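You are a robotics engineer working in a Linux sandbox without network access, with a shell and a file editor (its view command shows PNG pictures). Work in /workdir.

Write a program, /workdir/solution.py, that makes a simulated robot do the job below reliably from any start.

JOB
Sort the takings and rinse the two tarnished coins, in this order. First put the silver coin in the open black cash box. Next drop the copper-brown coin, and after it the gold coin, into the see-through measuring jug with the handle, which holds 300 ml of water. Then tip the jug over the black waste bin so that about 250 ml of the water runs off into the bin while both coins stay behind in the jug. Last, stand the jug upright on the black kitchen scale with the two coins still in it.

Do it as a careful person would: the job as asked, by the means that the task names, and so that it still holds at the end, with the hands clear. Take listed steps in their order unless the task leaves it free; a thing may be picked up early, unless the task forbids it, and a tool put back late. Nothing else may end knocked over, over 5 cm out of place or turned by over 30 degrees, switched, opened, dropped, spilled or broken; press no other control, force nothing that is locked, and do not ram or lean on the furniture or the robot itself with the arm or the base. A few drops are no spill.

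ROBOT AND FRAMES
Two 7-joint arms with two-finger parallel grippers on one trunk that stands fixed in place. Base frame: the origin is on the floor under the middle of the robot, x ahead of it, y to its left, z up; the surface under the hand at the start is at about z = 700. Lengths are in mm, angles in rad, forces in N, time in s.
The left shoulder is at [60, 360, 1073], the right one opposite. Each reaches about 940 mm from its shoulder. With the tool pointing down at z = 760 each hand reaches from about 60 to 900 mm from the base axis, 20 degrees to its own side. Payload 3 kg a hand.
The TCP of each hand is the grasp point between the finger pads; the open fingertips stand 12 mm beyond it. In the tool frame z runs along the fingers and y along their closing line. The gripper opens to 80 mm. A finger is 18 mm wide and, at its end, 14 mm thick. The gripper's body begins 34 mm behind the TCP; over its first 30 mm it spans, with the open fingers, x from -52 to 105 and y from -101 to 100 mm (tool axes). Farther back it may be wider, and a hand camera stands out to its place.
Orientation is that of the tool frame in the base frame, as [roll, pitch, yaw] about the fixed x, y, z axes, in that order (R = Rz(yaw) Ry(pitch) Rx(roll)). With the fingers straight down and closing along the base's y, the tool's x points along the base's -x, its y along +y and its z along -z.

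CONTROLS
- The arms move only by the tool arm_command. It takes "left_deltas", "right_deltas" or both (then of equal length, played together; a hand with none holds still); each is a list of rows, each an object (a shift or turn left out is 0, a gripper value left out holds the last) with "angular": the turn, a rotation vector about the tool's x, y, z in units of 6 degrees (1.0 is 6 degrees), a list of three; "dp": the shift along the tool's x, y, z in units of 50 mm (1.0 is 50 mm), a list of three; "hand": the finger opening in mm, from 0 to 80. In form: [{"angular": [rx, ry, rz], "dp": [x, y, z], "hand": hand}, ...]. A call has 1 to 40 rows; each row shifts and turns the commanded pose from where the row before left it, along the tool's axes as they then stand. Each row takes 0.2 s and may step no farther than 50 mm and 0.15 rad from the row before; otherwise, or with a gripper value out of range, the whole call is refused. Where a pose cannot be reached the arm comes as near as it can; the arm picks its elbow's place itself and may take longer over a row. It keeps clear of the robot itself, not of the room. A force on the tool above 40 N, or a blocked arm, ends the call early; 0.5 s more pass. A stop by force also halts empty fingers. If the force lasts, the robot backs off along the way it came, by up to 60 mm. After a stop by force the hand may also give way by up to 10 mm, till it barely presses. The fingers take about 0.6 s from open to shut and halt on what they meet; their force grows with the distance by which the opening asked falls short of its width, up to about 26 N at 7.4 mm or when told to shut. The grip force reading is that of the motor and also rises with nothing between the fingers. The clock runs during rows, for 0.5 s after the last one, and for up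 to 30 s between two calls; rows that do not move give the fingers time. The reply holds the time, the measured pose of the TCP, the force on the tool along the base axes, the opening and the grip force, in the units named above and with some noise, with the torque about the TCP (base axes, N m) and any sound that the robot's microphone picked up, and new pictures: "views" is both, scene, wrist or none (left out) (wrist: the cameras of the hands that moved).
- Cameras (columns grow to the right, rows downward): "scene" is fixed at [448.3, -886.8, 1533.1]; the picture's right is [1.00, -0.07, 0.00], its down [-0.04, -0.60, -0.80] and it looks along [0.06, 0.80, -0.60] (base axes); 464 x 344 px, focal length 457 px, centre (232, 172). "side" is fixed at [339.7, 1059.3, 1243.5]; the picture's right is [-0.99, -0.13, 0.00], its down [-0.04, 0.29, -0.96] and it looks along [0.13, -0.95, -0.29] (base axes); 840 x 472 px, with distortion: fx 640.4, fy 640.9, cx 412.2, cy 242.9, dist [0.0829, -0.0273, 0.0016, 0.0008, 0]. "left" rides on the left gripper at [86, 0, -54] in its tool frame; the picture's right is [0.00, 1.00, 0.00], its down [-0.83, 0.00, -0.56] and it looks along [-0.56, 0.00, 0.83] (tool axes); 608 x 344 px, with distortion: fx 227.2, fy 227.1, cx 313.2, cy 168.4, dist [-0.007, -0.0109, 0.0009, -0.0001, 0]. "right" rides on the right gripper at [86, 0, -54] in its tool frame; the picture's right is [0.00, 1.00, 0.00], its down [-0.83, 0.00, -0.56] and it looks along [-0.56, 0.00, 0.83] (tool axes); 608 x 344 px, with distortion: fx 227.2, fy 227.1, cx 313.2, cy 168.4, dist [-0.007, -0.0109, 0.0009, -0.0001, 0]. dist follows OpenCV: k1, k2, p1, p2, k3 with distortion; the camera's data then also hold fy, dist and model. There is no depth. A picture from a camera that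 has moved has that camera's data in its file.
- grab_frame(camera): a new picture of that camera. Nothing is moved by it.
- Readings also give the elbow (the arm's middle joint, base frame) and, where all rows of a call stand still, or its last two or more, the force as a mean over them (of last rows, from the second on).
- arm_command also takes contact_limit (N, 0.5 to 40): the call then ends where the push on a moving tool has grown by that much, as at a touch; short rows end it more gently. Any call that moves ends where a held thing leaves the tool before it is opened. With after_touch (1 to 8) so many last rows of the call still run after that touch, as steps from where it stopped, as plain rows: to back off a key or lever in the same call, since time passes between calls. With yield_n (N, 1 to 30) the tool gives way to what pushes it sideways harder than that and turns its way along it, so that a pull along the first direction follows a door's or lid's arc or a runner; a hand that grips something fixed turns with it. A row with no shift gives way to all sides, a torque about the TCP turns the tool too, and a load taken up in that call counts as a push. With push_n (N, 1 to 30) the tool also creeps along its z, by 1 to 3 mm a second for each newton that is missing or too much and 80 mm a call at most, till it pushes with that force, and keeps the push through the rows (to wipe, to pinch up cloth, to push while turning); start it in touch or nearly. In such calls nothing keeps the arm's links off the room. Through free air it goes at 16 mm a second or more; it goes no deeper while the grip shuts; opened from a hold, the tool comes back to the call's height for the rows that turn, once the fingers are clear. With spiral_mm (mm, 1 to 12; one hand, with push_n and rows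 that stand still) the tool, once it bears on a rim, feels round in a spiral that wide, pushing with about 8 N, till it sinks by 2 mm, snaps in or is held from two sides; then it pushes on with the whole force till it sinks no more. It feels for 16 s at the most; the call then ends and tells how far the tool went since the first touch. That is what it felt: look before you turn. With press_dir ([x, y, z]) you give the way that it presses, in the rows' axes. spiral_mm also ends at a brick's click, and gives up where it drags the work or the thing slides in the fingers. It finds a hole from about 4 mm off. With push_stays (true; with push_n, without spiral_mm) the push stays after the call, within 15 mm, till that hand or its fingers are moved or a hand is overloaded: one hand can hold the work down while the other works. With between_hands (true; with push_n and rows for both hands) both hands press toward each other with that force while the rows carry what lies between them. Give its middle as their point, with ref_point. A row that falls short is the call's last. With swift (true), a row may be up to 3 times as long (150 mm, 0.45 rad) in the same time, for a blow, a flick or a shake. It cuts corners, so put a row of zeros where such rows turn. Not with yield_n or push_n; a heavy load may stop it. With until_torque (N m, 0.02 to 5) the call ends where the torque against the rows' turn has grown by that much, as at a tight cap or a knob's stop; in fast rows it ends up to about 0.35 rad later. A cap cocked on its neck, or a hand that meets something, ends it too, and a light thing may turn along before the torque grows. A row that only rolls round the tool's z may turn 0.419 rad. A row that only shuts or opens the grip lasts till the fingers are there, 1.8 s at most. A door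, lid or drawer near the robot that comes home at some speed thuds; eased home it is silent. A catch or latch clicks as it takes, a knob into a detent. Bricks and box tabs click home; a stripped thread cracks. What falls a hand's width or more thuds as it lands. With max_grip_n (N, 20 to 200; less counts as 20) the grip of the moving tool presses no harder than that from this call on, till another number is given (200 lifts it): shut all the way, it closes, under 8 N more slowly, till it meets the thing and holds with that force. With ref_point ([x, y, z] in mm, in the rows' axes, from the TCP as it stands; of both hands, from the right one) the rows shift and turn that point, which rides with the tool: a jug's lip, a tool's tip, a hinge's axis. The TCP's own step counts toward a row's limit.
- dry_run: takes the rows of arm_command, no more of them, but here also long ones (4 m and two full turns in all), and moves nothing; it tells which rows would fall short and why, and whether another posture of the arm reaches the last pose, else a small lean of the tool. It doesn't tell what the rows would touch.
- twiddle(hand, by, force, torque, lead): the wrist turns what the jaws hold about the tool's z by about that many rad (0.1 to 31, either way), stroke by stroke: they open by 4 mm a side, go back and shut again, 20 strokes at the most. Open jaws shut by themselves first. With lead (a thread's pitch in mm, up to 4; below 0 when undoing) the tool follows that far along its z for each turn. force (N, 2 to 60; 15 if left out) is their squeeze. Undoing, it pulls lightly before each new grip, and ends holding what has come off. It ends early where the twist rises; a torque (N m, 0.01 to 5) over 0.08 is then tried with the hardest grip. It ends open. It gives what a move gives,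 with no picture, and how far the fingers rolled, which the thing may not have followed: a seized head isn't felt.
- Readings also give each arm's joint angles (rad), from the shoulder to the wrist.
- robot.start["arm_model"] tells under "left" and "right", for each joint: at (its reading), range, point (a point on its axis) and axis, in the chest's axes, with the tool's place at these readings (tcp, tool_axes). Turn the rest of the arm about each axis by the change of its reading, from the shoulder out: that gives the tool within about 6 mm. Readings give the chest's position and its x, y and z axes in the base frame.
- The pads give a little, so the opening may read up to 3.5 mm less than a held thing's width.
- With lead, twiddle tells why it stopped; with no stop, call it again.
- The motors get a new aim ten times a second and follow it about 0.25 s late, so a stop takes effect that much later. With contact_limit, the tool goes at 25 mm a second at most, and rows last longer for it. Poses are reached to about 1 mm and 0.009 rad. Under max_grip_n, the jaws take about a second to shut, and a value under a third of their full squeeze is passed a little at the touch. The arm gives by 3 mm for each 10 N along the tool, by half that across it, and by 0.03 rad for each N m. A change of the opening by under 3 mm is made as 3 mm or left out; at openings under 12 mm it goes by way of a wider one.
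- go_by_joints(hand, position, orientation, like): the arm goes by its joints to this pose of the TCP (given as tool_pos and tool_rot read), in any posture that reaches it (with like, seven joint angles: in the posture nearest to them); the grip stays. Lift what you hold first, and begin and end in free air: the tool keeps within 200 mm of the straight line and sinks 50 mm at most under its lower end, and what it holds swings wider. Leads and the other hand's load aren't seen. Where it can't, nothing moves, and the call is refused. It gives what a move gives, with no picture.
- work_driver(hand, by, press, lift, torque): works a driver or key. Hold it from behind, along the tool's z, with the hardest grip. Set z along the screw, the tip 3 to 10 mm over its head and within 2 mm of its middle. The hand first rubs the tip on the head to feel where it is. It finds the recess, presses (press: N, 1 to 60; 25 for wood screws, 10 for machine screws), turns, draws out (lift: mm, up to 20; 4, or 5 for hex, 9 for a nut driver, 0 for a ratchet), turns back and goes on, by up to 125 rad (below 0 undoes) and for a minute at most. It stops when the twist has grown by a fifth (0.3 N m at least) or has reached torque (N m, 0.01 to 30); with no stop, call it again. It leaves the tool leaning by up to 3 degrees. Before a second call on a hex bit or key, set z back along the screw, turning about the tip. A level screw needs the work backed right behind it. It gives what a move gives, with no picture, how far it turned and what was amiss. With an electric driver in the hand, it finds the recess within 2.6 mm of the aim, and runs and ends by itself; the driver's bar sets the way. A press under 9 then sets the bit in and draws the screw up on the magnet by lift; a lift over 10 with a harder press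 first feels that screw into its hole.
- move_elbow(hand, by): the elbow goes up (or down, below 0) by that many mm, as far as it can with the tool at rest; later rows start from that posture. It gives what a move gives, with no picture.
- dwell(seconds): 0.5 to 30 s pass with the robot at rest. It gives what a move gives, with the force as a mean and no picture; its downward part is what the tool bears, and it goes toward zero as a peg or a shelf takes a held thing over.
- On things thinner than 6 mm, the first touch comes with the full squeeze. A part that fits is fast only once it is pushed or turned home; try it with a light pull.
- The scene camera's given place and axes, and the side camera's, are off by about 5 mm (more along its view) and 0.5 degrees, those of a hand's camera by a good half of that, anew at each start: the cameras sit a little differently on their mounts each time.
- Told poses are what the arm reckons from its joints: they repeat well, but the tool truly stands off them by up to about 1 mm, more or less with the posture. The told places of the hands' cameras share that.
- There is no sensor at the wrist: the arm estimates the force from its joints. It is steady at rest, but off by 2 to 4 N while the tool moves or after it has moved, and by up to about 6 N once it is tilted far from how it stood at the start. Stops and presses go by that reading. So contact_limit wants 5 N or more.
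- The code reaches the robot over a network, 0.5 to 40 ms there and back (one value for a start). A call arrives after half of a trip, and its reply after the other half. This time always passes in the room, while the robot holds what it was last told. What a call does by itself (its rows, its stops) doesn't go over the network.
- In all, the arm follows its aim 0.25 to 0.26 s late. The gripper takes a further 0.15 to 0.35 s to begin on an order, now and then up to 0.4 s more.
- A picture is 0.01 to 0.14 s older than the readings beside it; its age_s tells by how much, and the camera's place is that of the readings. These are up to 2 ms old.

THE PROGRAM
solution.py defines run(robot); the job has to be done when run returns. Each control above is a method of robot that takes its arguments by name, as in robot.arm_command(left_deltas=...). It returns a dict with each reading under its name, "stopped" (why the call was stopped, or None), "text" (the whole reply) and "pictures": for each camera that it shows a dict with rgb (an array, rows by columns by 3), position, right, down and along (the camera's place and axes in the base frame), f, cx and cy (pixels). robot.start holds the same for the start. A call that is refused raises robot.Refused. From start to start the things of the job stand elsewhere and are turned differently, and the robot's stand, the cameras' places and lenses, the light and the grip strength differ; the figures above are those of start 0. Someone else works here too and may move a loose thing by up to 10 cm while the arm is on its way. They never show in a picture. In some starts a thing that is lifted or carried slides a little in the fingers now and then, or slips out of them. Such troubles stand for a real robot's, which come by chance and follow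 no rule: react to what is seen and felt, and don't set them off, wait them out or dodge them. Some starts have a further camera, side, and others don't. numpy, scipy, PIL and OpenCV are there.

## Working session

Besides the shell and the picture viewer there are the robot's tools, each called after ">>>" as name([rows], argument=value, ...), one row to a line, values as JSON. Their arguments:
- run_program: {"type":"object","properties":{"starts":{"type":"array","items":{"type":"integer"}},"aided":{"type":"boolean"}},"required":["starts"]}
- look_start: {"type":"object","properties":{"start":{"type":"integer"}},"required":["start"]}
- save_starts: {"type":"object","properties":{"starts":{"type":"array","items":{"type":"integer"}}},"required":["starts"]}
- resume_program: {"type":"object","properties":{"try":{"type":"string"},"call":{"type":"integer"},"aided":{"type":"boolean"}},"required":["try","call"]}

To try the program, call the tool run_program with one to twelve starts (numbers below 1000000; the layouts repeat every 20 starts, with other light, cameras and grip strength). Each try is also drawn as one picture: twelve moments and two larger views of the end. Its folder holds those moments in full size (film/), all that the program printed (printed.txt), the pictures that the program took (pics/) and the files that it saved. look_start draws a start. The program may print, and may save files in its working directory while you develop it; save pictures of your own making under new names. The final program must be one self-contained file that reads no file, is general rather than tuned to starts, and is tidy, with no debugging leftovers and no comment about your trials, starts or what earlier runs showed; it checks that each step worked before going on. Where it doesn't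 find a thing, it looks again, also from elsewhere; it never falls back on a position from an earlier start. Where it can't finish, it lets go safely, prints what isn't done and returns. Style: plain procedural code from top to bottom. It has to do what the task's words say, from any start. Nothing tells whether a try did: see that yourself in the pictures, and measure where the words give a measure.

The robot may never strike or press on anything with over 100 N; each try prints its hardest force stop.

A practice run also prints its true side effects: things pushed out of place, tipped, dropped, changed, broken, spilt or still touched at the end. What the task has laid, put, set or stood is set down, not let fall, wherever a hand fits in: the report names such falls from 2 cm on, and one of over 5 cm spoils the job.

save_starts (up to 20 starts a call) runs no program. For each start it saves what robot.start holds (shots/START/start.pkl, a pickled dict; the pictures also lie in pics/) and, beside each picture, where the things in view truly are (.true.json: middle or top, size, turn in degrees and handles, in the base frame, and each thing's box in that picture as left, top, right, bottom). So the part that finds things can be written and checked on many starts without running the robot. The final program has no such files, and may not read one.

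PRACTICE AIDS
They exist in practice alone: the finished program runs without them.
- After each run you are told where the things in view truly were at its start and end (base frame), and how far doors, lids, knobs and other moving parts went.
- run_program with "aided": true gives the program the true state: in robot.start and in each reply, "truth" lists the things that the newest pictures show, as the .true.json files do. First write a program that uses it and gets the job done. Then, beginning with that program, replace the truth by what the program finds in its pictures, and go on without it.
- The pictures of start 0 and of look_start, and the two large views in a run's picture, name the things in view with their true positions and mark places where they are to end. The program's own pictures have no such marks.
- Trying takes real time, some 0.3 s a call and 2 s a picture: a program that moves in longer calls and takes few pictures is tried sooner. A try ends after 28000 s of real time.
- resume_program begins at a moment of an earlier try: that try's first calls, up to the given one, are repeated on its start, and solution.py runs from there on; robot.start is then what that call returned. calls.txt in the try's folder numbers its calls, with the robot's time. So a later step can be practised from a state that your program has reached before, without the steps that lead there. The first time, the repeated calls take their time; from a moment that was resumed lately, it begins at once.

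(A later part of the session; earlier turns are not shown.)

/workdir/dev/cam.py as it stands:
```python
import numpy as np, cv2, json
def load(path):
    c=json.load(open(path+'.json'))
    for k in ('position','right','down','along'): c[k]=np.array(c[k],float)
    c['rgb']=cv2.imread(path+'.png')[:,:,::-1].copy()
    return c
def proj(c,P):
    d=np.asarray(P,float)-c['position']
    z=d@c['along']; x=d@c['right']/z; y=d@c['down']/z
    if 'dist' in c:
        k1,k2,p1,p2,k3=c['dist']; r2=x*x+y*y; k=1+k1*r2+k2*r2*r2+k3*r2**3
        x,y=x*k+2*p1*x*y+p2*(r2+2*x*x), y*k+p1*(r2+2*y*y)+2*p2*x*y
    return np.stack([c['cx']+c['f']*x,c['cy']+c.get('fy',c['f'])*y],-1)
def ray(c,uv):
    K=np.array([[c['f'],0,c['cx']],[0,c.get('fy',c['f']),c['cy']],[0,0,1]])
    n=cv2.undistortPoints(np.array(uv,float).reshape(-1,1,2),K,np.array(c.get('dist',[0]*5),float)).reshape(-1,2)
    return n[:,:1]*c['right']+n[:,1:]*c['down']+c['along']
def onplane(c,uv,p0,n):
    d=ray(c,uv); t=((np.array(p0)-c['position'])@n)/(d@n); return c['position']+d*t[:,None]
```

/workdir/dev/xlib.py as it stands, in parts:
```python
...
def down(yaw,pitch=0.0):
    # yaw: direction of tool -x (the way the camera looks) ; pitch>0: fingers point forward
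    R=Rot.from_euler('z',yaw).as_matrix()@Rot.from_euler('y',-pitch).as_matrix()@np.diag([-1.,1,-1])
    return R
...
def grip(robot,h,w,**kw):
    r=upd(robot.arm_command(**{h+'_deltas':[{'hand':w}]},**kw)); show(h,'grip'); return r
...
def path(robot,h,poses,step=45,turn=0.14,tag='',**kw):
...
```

>>> run_program(starts=[0], aided=true)

```text
start 0: the program ran to its end; ended at 167 s after 179 calls; force stops 0; side effects: none; picture: runs/007_start0/film.png
truly, at the start (base frame, mm): coin middle [390.0, -129.0, 701.0], turned -98.0 degrees; cash box middle [773.0, -312.0, 726.0], turned -177.0 degrees; coin middle [405.0, -250.0, 701.0], turned -90.0 degrees; measuring jug middle [520.0, -50.0, 772.0], turned 130.0 degrees; coin middle [405.0, 150.0, 701.0], turned -90.0 degrees; waste bin middle [510.0, 350.0, 835.0], turned -90.0 degrees; kitchen scale pan top [778.0, 80.0, 718.0], turned -90.0 degrees
truly, at the end (base frame, mm): coin middle [511.0, -274.0, 701.0], turned -122.0 degrees; cash box middle [773.0, -312.0, 726.0], turned -177.0 degrees; coin middle [405.0, -250.0, 701.0], turned -90.0 degrees; measuring jug middle [520.0, -50.0, 772.0], turned 130.0 degrees; coin middle [405.0, 150.0, 701.0], turned -90.0 degrees; waste bin middle [510.0, 350.0, 835.0], turned -90.0 degrees; kitchen scale pan top [778.0, 80.0, 718.0], turned -90.0 degrees; plywood card middle [690.0, -100.0, 701.0], turned -90.0 degrees; cash box key middle [768.0, -207.0, 732.0], turned to 0.0 degrees (shut 0.0, open 90.0); cash box lid middle [779.0, -442.0, 834.0], turned to 105.0 degrees (shut 0.0, open 105.0); kitchen scale tare button middle [674.0, 25.0, 719.0], slid to -0.0 (shut 0.0, open 2.0); ink pad middle [825.0, -100.0, 708.0], turned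 -90.0 degrees; cupboard door middle [414.0, -39.0, 376.0], turned to 0.0 degrees (shut 0.0, open 110.0)
truly, parts that move: kitchen scale tare button slides from 0 (shut) to 2 (open) mm: -0 at the start, -0 to -0 on the way, -0 at the end; cash box key turns from 0 (shut) to 90 (open) degrees: 0 at the start, 0 to 0 on the way, 0 at the end; cupboard door turns from 0 (shut) to 110 (open) degrees: 0 at the start, 0 to 0 on the way, 0 at the end; cash box lid turns from 0 (shut) to 105 (open) degrees: 105 at the start, 105 to 105 on the way, 105 at the end
0 0 dz 0.2 -0.5 19.9 19.9 coin-tcp [  0.   0. -11.] 0
0 7 dz 0.2 0.1 19.9 19.9 coin-tcp [  4.   5. -12.] 1
0 -7 dz 0.1 -0.6 19.9 19.9 coin-tcp [ -6.  -6. -11.] 0
10 0 dz 0.1 -0.6 19.9 19.9 coin-tcp [ -4.  -5. -12.] 0
10 4 dz 0.0 -0.3 19.9 19.9 coin-tcp [ -2.  -2. -12.] 0
10 9 dz 0.1 -1.0 19.9 0.0 coin-tcp [  1.   1. -31.] 0
10 13 dz 0.3 0.0 0.0 0.0 coin-tcp [  7.   4. -42.] 0
-10 0 dz 0.1 -0.4 19.9 19.9 coin-tcp [  4.   5. -12.] 1
-10 9 dz 0.1 -0.1 19.9 0.0 coin-tcp [-18.   1. -29.] 0
20 -2 dz 0.0 0.3 19.9 19.9 coin-tcp [ -4.  -4. -14.] 0
20 2 dz -0.1 -0.4 19.9 19.9 coin-tcp [ -2.  -2. -14.] 0
20 6 dz 0.0 -0.1 19.8 0.0 coin-tcp [  2.   5. -30.] 0
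20 9 dz 0.0 0.9 0.0 0.0 coin-tcp [  4.   5. -44.] 0
-20 0 dz 0.1 -0.5 19.9 19.9 coin-tcp [  3.   3. -13.] 0
-20 5 dz 0.1 -1.1 19.8 0.0 coin-tcp [ -1.  -0. -31.] 0
30 -1 dz 0.1 2.1 19.9 19.9 coin-tcp [ -2.  -2. -14.] 0
30 2 dz 0.1 0.6 19.9 19.9 coin-tcp [  0.   0. -14.] 1
30 5 dz 0.1 0.1 19.8 0.0 coin-tcp [ 13.  14. -32.] 0
```

```bash
cd /workdir; python3 -c "
import cv2,numpy as np,sys
sys.path.insert(0,'dev');from cam import *
o=[]
for f in ['runs/002_start0/pics/001_right','runs/002_start0/pics/009_right','runs/006_start14/pics/004_left','runs/006_start1/pics/003_left','shots/3/pics/000_right','shots/6/pics/000_left']:
    im=cv2.imread(f+'.png')[215:305,160:470]; o.append(cv2.resize(im,None,fx=3,fy=3,interpolation=cv2.INTER_CUBIC))
cv2.imwrite('v/a.png',np.vstack([np.hstack(o[i:i+2]) for i in (0,2,4)]))
c=dict(position=np.array([86,0,-54.]),right=np.array([0,1.,0]),down=np.array([-.8268,0,-.5626]),along=np.array([-.5626,0,.8268]),f=227.2,cx=313.2,cy=168.4)
for p in ([9,40,12],[9,48,12],[9,54,12],[-9,40,12],[9,40,-5],[-9,40,-5],[9,48,-5]): print(p,((proj(c,p)-[160,215])*3+1).round())
import pickle
print(set((s['f'],s['cx'],s['cy']) for i in range(20) for k,s in pickle.load(open(f'shots/{i}/start.pkl','rb'))['pictures'].items() if k in('left','right')))
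for i in range(0,20,4):
  s=pickle.load(open(f'shots/{i}/start.pkl','rb'))
  from scipy.spatial.transform import Rotation as Rot
  for h in ('left','right'):
    R=Rot.from_euler('xyz',s[h+'_tool_rot']).as_matrix();p=s['pictures'][h];print((R.T@(p['position']-s[h+'_tool_pos'])).round(1),(R.T@p['along']).round(3),end=' ')
  print()
"
```

```text
[9, 40, 12] [739.  46.]
[9, 48, 12] [795.  46.]
[9, 54, 12] [837.  46.]
[-9, 40, 12] [713. 123.]
[9, 40, -5] [786. 155.]
[-9, 40, -5] [751. 231.]
[9, 48, -5] [851. 155.]
{(227.2, 313.2, 168.4)}
[ 87.2  -1.  -54.4] [-0.563 -0.001  0.827] [ 85.9  -0.1 -54.3] [-0.563 -0.002  0.827] 
[ 87.3   1.  -55. ] [-0.563  0.001  0.827] [ 86.5  -0.4 -54.1] [-0.563  0.001  0.826] 
[ 84.7  -1.  -55. ] [-0.562  0.001  0.827] [ 85.9   0.4 -54.3] [-0.561  0.     0.828] 
[ 84.7   0.5 -55. ] [-0.562  0.     0.827] [ 86.4   0.5 -54.3] [-0.562 -0.     0.827] 
[ 87.8  -0.4 -54.8] [-0.563 -0.     0.826] [ 86.1  -0.3 -54.4] [-0.562 -0.     0.827] 
```

View /workdir/v/a.png

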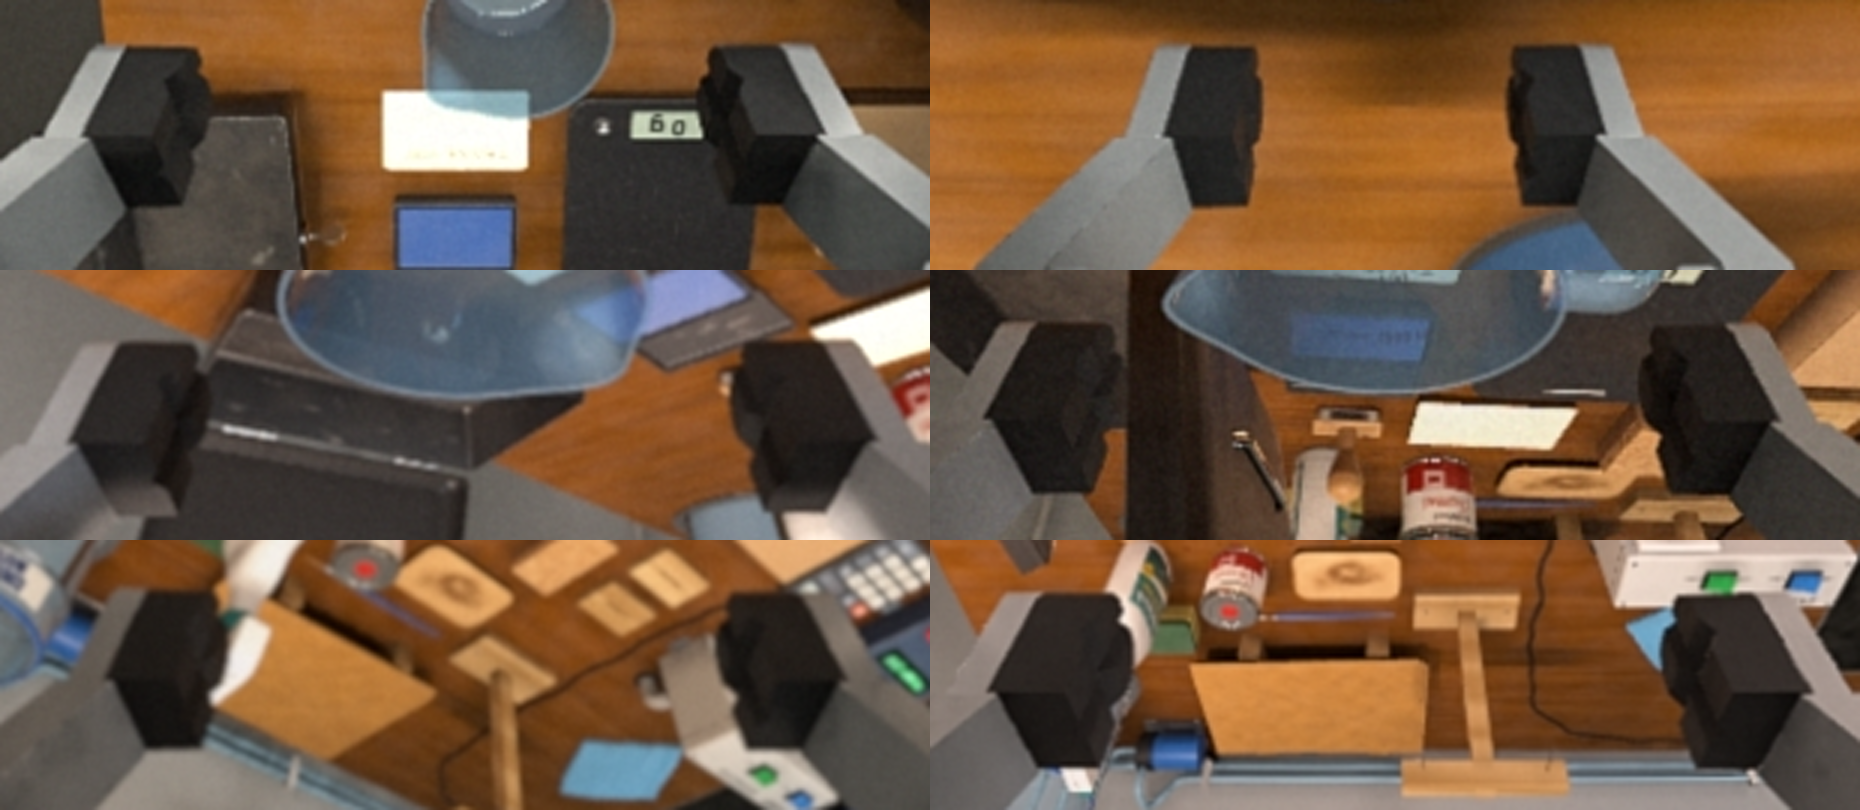

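```bash
cd /workdir/dev; python3 -c "
from cam import *
c=load('../runs/002_start0/pics/001_right')
print(onplane(c,[(122,36),(350,36),(590,41)],[0,0,740],np.array([0,0,1.])))
print(onplane(c,[(187,140),(350,139),(590,141)],[0,0,700],np.array([0,0,1.])))
c=load('../shots/14/pics/000_scene')
print(onplane(c,[(108,97),(385,100),(117,37),(377,38)],[0,0,740],np.array([0,0,1.])))
"
cat > p1_head.py <<'EOF'
"""Sort three coins, rinse two of them in the jug, pour the water off and stand the jug on the scale.

Lengths are in mm and angles in rad, in the robot's base frame unless said otherwise.
A thing's place is (x, y, yaw) on the bench. `w` is a dict with the robot, its latest
readings and all that is known of the room.
"""
import cv2
import numpy as np
from scipy import ndimage
from scipy.optimize import minimize
from scipy.spatial.transform import Rotation, Slerp

UP = np.array([0.0, 0.0, 1.0])
HANDS = ("left", "right")
BENCH = 700.0
TRAVEL_HEIGHT = BENCH + 340

COIN_WIDTH = {"silver": 21.0, "copper": 26.0, "gold": 23.0}
COIN_OPENING = 42.0

# The jug's own frame: origin under the middle of its base, x toward the handle, z up.
JUG_HEIGHT = 145.0
JUG_LIP = np.array([-72.0, 0.0, 144.0])
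JUG_GRIP = np.array([78.0, 0.0, 114.0])
JUG_OPENING = 76.0
WATER_ML, POUR_ML = 300.0, 250.0
# The water that the jug can keep (ml) at a tilt toward its spout (degrees).
KEPT_ML, KEPT_TILT = (4, 26, 45, 71, 129, 188, 300), (84.8, 81.3, 78.4, 75.5, 70.2, 65.2, 56.0)

BIN_HEIGHT, BIN_RADIUS = 270.0, 120.0
BOX_HALF = np.array([125.0, 84.0, 26.5])
LID_ANGLE = np.radians(105)
SCALE_HEIGHT, PAN_OFFSET = 18.0, 18.0


class Failed(Exception):
    """A step of the job cannot be finished."""


# ---------------------------------------------------------------- geometry

def unit(v):
    return v / np.linalg.norm(v)


def wrap(angle):
    return (angle + np.pi) % (2 * np.pi) - np.pi


def heading(yaw):
    return np.array([np.cos(yaw), np.sin(yaw), 0.0])


def bearing(v):
    return np.arctan2(v[..., 1], v[..., 0])


def about(axis, angle):
    return Rotation.from_euler(axis, angle).as_matrix()


def at_height(place, z):
    return np.array([place[0], place[1], z])


def tool_down(yaw, lean=0.0):
    """Fingers down, the camera looking toward yaw; with lean they point that way too."""
    return about("z", yaw) @ about("y", -lean) @ np.diag([-1.0, 1.0, -1.0])


def tool_yaw(R):
    return np.arctan2(-R[..., 1, 0] - R[..., 0, 1], R[..., 1, 1] - R[..., 0, 0])


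def box_parts():
    """The cash box as (middle, axes, half sizes) of its tray and open lid; the hinge is at +y."""
    axes = about("x", -LID_ANGLE)
    hinge = np.array([0.0, BOX_HALF[1], 2 * BOX_HALF[2]])
    half = np.array([BOX_HALF[0], BOX_HALF[1], 13.0])
    return [(UP * BOX_HALF[2], np.eye(3), BOX_HALF), (hinge + axes @ [0, -half[1], half[2]], axes, half)]


EOF
cat > p2_motion.py <<'EOF'
# ---------------------------------------------------------------- the arms

STRAIGHT_ELBOW = 0.47
FOLDED_WRIST = -0.25

# Balls (x, y, z, radius) in the tool frame that enclose the hand, its camera and the last links.
HAND_BALLS = np.array(
    [(0, y, z, 31) for y in range(-78, 79, 26) for z in (-62, -85)]
    + [(-39, y, z, 17) for y in (-7, 7) for z in (-55, -72)]
    + [(94, 0, -66, 24), (55, 0, -85, 15), (0, -68, -130, 27)]
    + [(0, 0, -130, 47), (0, 0, -165, 47), (0, 0, -207, 58), (0, 0, -240, 50)], float)
# The same for the jug, in its own frame.
JUG_BALLS = np.array(
    [(0, 0, 50, 54), (0, 0, 90, 58), (-60, 0, 133, 15), (94, 0, 38, 13), (94, 0, 75, 13)]
    + [(r * np.cos(a), r * np.sin(a), z, 15) for r, z in ((38, 13), (46, 132))
       for a in np.arange(8) * np.pi / 4], float)


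def read_arm(start, hand):
    """The arm's joint axes and limits in the base frame."""
    model = start["arm_model"][hand]
    axes, origin = np.array(start["chest axes"]).T, np.array(start["chest position"])
    limits = np.array(model["range"])
    arm = {"at": np.array(model["at"]), "low": limits[:, 0], "high": limits[:, 1],
           "point": np.array(model["point"]) @ axes.T + origin,
           "axis": np.array([unit(axes @ a) for a in model["axis"]]),
           "tcp": axes @ model["tcp"] + origin,
           "R": Rotation.from_matrix(axes @ np.array(model["tool_axes"]).T).as_matrix()}
    arm["shoulder"] = arm["point"][0]
    arm["roll_sign"] = -np.sign(arm["axis"][6] @ arm["R"][:, 2])
    return arm


def forward(arm, q):
    """Tool places, tool axes, joint places and joint axes for rows of joint angles."""
    R, shift = np.tile(np.eye(3), (len(q), 1, 1)), np.zeros((len(q), 3))
    points, axes = np.zeros((2, len(q), 7, 3))
    for j in range(7):
        points[:, j], axes[:, j] = R @ arm["point"][j] + shift, R @ arm["axis"][j]
        R = R @ Rotation.from_rotvec(np.outer(q[:, j] - arm["at"][j], arm["axis"][j])).as_matrix()
        shift = points[:, j] - R @ arm["point"][j]
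    return R @ arm["tcp"] + shift, R @ arm["R"], points, axes


def inverse(arm, P, R, q=None):
    """Joint angles with the elbow up for rows of tool poses, and the ease of each (rad to spare)."""
    middle, half = (arm["low"] + arm["high"]) / 2, (arm["high"] - arm["low"]) / 2
    rounds = 24 if q is None else 9
    if q is None:
        out = bearing(P - arm["shoulder"])
        q = np.tile([0.0, 0.4, 0.0, 1.9, 0.0, 0.85, 0.0], (len(P), 1))
        q[:, 0] = out * arm["axis"][0, 2]
        q[:, 6] = middle[6] + wrap(arm["roll_sign"] * (tool_yaw(R) - out) - middle[6])
    for i in range(rounds + 1):
        tcp, axes_now, points, axes = forward(arm, q)
        miss = np.c_[(P - tcp) / 300, Rotation.from_matrix(R @ axes_now.transpose(0, 2, 1)).as_rotvec()]
        if i == rounds:
            break
        Jt = np.concatenate([np.cross(axes, tcp[:, None] - points) / 300, axes], 2)
        J = Jt.transpose(0, 2, 1)
        drift = -0.4 * ((q - middle) / half) ** 7 - 0.2 * q * np.eye(7)[2]
        drift = drift[..., None] * (i < rounds - 3)
        step = (Jt @ np.linalg.solve(J @ Jt + 2e-3 * np.eye(6), miss[..., None] - J @ drift) + drift)[..., 0]
        q = np.clip(q + step / np.maximum(1, np.abs(step).max(1, keepdims=True) / 0.4), arm["low"], arm["high"])
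    ease = np.minimum(q - arm["low"], arm["high"] - q).min(1)
    ease = np.minimum(ease, np.minimum(q[:, 3] - STRAIGHT_ELBOW, q[:, 5] - FOLDED_WRIST))
    short = 300 * np.linalg.norm(miss, axis=1)
    return q, np.where(short < 3, ease, -0.2 - short / 100)


def hand_balls(opening, grip=None):
    """Balls for the fingers, the hand and a jug in it; the fingers' are small, as they may come close."""
    fingers = [(0, s * (opening / 2 + out), z, -2) for s in (-1, 1) for out, z in ((7, 8), (14, -18))]
    balls = np.vstack([HAND_BALLS, fingers])
    if grip is None:
        return balls
    return np.vstack([balls, np.c_[(JUG_BALLS[:, :3] - grip[0]) @ grip[1], JUG_BALLS[:, 3]]])


def arm_balls(arm, q, balls):
    """Middles (pose, ball, xyz) and radii of the balls round a whole arm."""
    tcp, R, points, axes = forward(arm, q)
    elbow, wrist, across = points[:, 3], points[:, 5], axes[:, 5]
    links = [wrist + t * (elbow - wrist) + bulge * across
             for t, bulge in ((0, 0), (0, 65), (0.2, 55), (0.4, 35), (0.6, 0), (0.8, 0), (1, 0))]
    hand = tcp[:, None] + balls[:, :3] @ R.transpose(0, 2, 1)
    return np.concatenate([hand, np.stack(links, 1)], 1), np.r_[balls[:, 3], np.full(len(links), 63.0)]


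def cone_distance(X, place, low_radius, top_radius, low, top):
    radius = np.interp(X[..., 2], [low, top], [low_radius, top_radius])
    aside, above = np.linalg.norm(X[..., :2] - place[:2], axis=-1) - radius, X[..., 2] - top
    return np.hypot(np.maximum(aside, 0), np.maximum(above, 0)) + np.minimum(np.maximum(aside, above), 0)


def block_distance(X, middle, axes, half):
    outside = np.abs((X - middle) @ axes) - half
    return np.linalg.norm(np.maximum(outside, 0), axis=-1) + np.minimum(outside.max(-1), 0)


def clearance(w, hand, q, balls, ignore=()):
    """How far the arm stays from the things, the bench, the robot's stand and the other arm."""
    X, radii = arm_balls(w["arm"][hand], q, balls)
    room = [block_distance(X, np.array([0, 0, 370]), np.eye(3), np.array([180, 480, 370]))]
    room += [cone_distance(X, arm["shoulder"], 75, 75, 0, arm["shoulder"][2]) for arm in w["arm"].values()]
    for name, place in w["things"].items():
        if name in ignore:
            continue
        if name == "jug":
            for out, *cone in ((0, 50, 60, 0, 145), (-57, 0, 16, 100, 145), (72, 12, 12, 0, 137), (90, 13, 13, 0, 137)):
                room.append(cone_distance(X - UP * w["jug_base"], place + out * heading(place[2]), *cone))
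        elif name == "bin":
            room.append(cone_distance(X, place, 105, BIN_RADIUS + 3, BENCH, BENCH + BIN_HEIGHT))
        elif name == "box":
            turn = about("z", place[2])
            room += [block_distance(X, at_height(place, BENCH) + turn @ middle, turn @ axes, half)
                     for middle, axes, half in box_parts()]
        elif name in COIN_WIDTH:
            room.append(cone_distance(X, place, 14, 14, BENCH, BENCH + 2))
    other = other_hand(hand)
    middles, sizes = arm_balls(w["arm"][other], joints(w, other)[None], HAND_BALLS[::3])
    room += [np.linalg.norm(X - middle, axis=-1) - size - 30 for middle, size in zip(middles[0], sizes)]
    gaps = np.min(room, 0) - radii
    body = len(HAND_BALLS)
    return np.minimum(gaps.min(1), (X[:, :body, 2] - radii[:body]).min(1) - BENCH + 10)


def rate_paths(w, hand, paths, balls, ignore=(), q=None):
    """Follow paths (lists of poses) in thought; the first joint angles, least ease and least clearance of each."""
    ease, gap, first = np.inf, np.inf, None
    for poses in zip(*paths):
        q, spare = inverse(w["arm"][hand], np.array([p for p, _ in poses]), np.array([R for _, R in poses]), q)
        ease, gap = np.minimum(ease, spare), np.minimum(gap, clearance(w, hand, q, balls, ignore))
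        first = q if first is None else first
    return first, ease, gap


def merit(ease, gap, wanted_gap=25.0):
    """0 where reach and room are ample, -1 where either is used up."""
    ease, gap = np.minimum(ease / 0.45 - 1, 0), np.minimum(gap / wanted_gap - 1, 0)
    return np.minimum(ease, gap) + 0.1 * np.maximum(ease, gap)


# ---------------------------------------------------------------- moving

def other_hand(hand):
    return HANDS[1 - HANDS.index(hand)]


def joints(w, hand):
    return np.array(w["now"][hand + "_joint angles"])


def opening(w, hand):
    return w["now"][hand + "_grip_width"]


def tool_pose(w, hand):
    return np.array(w["now"][hand + "_tool_pos"]), Rotation.from_euler("xyz", w["now"][hand + "_tool_rot"]).as_matrix()


def call(w, control, **arguments):
    reply = getattr(w["robot"], control)(**arguments)
    w["now"].update(reply)
    return reply


def make_rows(poses, step, turn):
    """Rows of arm_command through the poses, which start and end softly."""
    P, R = np.array([p for p, _ in poses]), Rotation.from_matrix(np.array([R for _, R in poses]))
    effort = np.maximum(np.linalg.norm(np.diff(P, axis=0), axis=1) / step, (R[:-1].inv() * R[1:]).magnitude() / turn)
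    knots = np.r_[0, np.cumsum(effort + 1e-6)]
    count = int(np.ceil(knots[-1]))
    shares = np.r_[0, 0.5, np.ones(count - 1), 0.5] if count > 2 else np.r_[0, np.ones(count)]
    times = np.minimum(np.cumsum(shares) / count, 1) * knots[-1]
    P, R = np.stack([np.interp(times, knots, c) for c in P.T], 1), Slerp(knots, R)(times)
    shifts = R[:-1].inv().apply(np.diff(P, axis=0)) / 50
    turns = (R[:-1].inv() * R[1:]).as_rotvec() / np.radians(6)
    return [{"dp": dp.tolist(), "angular": angular.tolist()} for dp, angular in zip(shifts, turns)]


def pose_error(w, hand, pose):
    p, R = tool_pose(w, hand)
    return max(np.linalg.norm(p - pose[0]), 100 * Rotation.from_matrix(R.T @ pose[1]).magnitude())


def move(w, hand, poses, step=45.0, turn=0.14, **options):
    """Lead the tool through the poses; False if the robot stopped it on the way."""
    rows = make_rows([tool_pose(w, hand)] + list(poses), step, turn)
    for i in range(0, len(rows), 40):
        if call(w, "arm_command", **{hand + "_deltas": rows[i:i + 40]}, **options)["stopped"]:
            return False
    return True


def reach(w, hand, poses, step=45.0, turn=0.14, within=2.0):
    """Move, and make up for what is left at the end; False if the tool did not get there."""
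    if not move(w, hand, poses, step, turn):
        return False
    for _ in range(2):
        if within < pose_error(w, hand, poses[-1]) < 40 and not move(w, hand, poses[-1:], step, turn):
            return False
    return pose_error(w, hand, poses[-1]) < within + 3


def in_reach(w, hand, poses):
    rows = make_rows([tool_pose(w, hand)] + list(poses), 60.0, 0.2)[:40]
    return "every row is in reach" in w["robot"].dry_run(**{hand + "_deltas": rows})["text"]


def set_opening(w, hand, width):
    call(w, "arm_command", **{hand + "_deltas": [{"hand": width}]})


def touch_down(w, hand, pose):
    """Creep toward the pose; True if something was met before it."""
    return not move(w, hand, [pose], step=1.5, contact_limit=5)


def backed_off(pose, distance):
    return pose[0] - distance * pose[1][:, 2], pose[1]


def raised(pose, height):
    return pose[0] + UP * height, pose[1]


def route(w, hand, goal, balls, ignore=(), lowest=0.0, risk=None):
    """A clear way to the goal: up, across (turning the way the wrist allows) and down."""
    arm, (p0, R0), (p1, R1) = w["arm"][hand], tool_pose(w, hand), goal
    q0, q1 = joints(w, hand), inverse(arm, p1[None], R1[None])[0][0]
    swing = arm["roll_sign"] * (q1[6] - q0[6]) + wrap(bearing(p1 - arm["shoulder"]) - bearing(p0 - arm["shoulder"]))
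    swing += wrap(tool_yaw(R1) - tool_yaw(R0) - swing)
    shares = np.linspace(0, 1, 15)
    leans = Slerp([0, 1], Rotation.from_matrix([R0, about("z", -swing) @ R1]))(shares).as_matrix()
    turns = [about("z", t * swing) @ lean for t, lean in zip(shares, leans)]
    aside = heading(bearing(p1 - p0) + np.pi / 2)
    paths, costs = [], []
    for height in np.maximum(lowest, BENCH + np.array([0, 130, 180, 240, 300, 350, 420])):
        for bow in (0, -60, 60, -120, 120, -190, 190):
            line = [p0 + t * (p1 - p0) + bow * np.sin(np.pi * t) * aside for t in shares]
            line = [at_height(p, max(p[2], height)) for p in line]
            path = [((p0 + line[0]) / 2, R0), *zip(line, turns), ((p1 + line[-1]) / 2, R1), goal]
            points = np.array([p0] + [p for p, _ in path])
            paths.append(path)
            costs.append(np.linalg.norm(np.diff(points, axis=0), axis=1).sum() / 2500 + (risk(points) if risk else 0))
    _, ease, gap = rate_paths(w, hand, paths, balls, ignore, np.tile(q0, (len(paths), 1)))
    best = np.argmax(merit(ease + 0.2, gap, 35.0) - costs)
    if gap[best] < 2 or ease[best] < -0.2:
        return None
    return paths[best]


def travel(w, hand, goal):
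    """Bring an empty hand to a pose in free air."""
    balls = hand_balls(opening(w, hand))
    path = route(w, hand, goal, balls, lowest=BENCH + 130)
    if path and reach(w, hand, path, within=4):
        return True
    p, R = tool_pose(w, hand)
    move(w, hand, [(at_height(p, max(p[2], TRAVEL_HEIGHT)), R)])
    above = at_height(goal[0], max(goal[0][2], TRAVEL_HEIGHT))
    try:
        call(w, "go_by_joints", hand=hand, position=above.tolist(),
             orientation=Rotation.from_matrix(goal[1]).as_euler("xyz").tolist(),
             like=inverse(w["arm"][hand], above[None], goal[1][None])[0][0].tolist())
    except w["robot"].Refused:
        return False
    return reach(w, hand, [goal], within=4)


def park(w, hand):
    """Out of the other arm's way, with the camera on the bench."""
    side = np.sign(w["arm"][hand]["shoulder"][1])
    pose = np.array([400.0, side * 520, BENCH + 560]), tool_down(-side * 0.9, 0.1)
    if pose_error(w, hand, pose) > 15:
        travel(w, hand, pose)


EOF
```

```text
[[ 165.71512151 -490.56269626  740.        ]
 [ 170.7360434   -29.10274424  740.        ]
 [ 166.12571663  477.57075937  740.        ]]
[[ 380.06751665 -399.18422603  700.        ]
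 [ 377.86761479  -16.68393201  700.        ]
 [ 378.73947646  567.37636005  700.        ]]
[[ 158.2367215  -501.03459598  740.        ]
 [ 143.46441861  483.20917168  740.        ]
 [-196.73856198 -539.20145925  740.        ]
 [-222.50158732  520.24261449  740.        ]]
```

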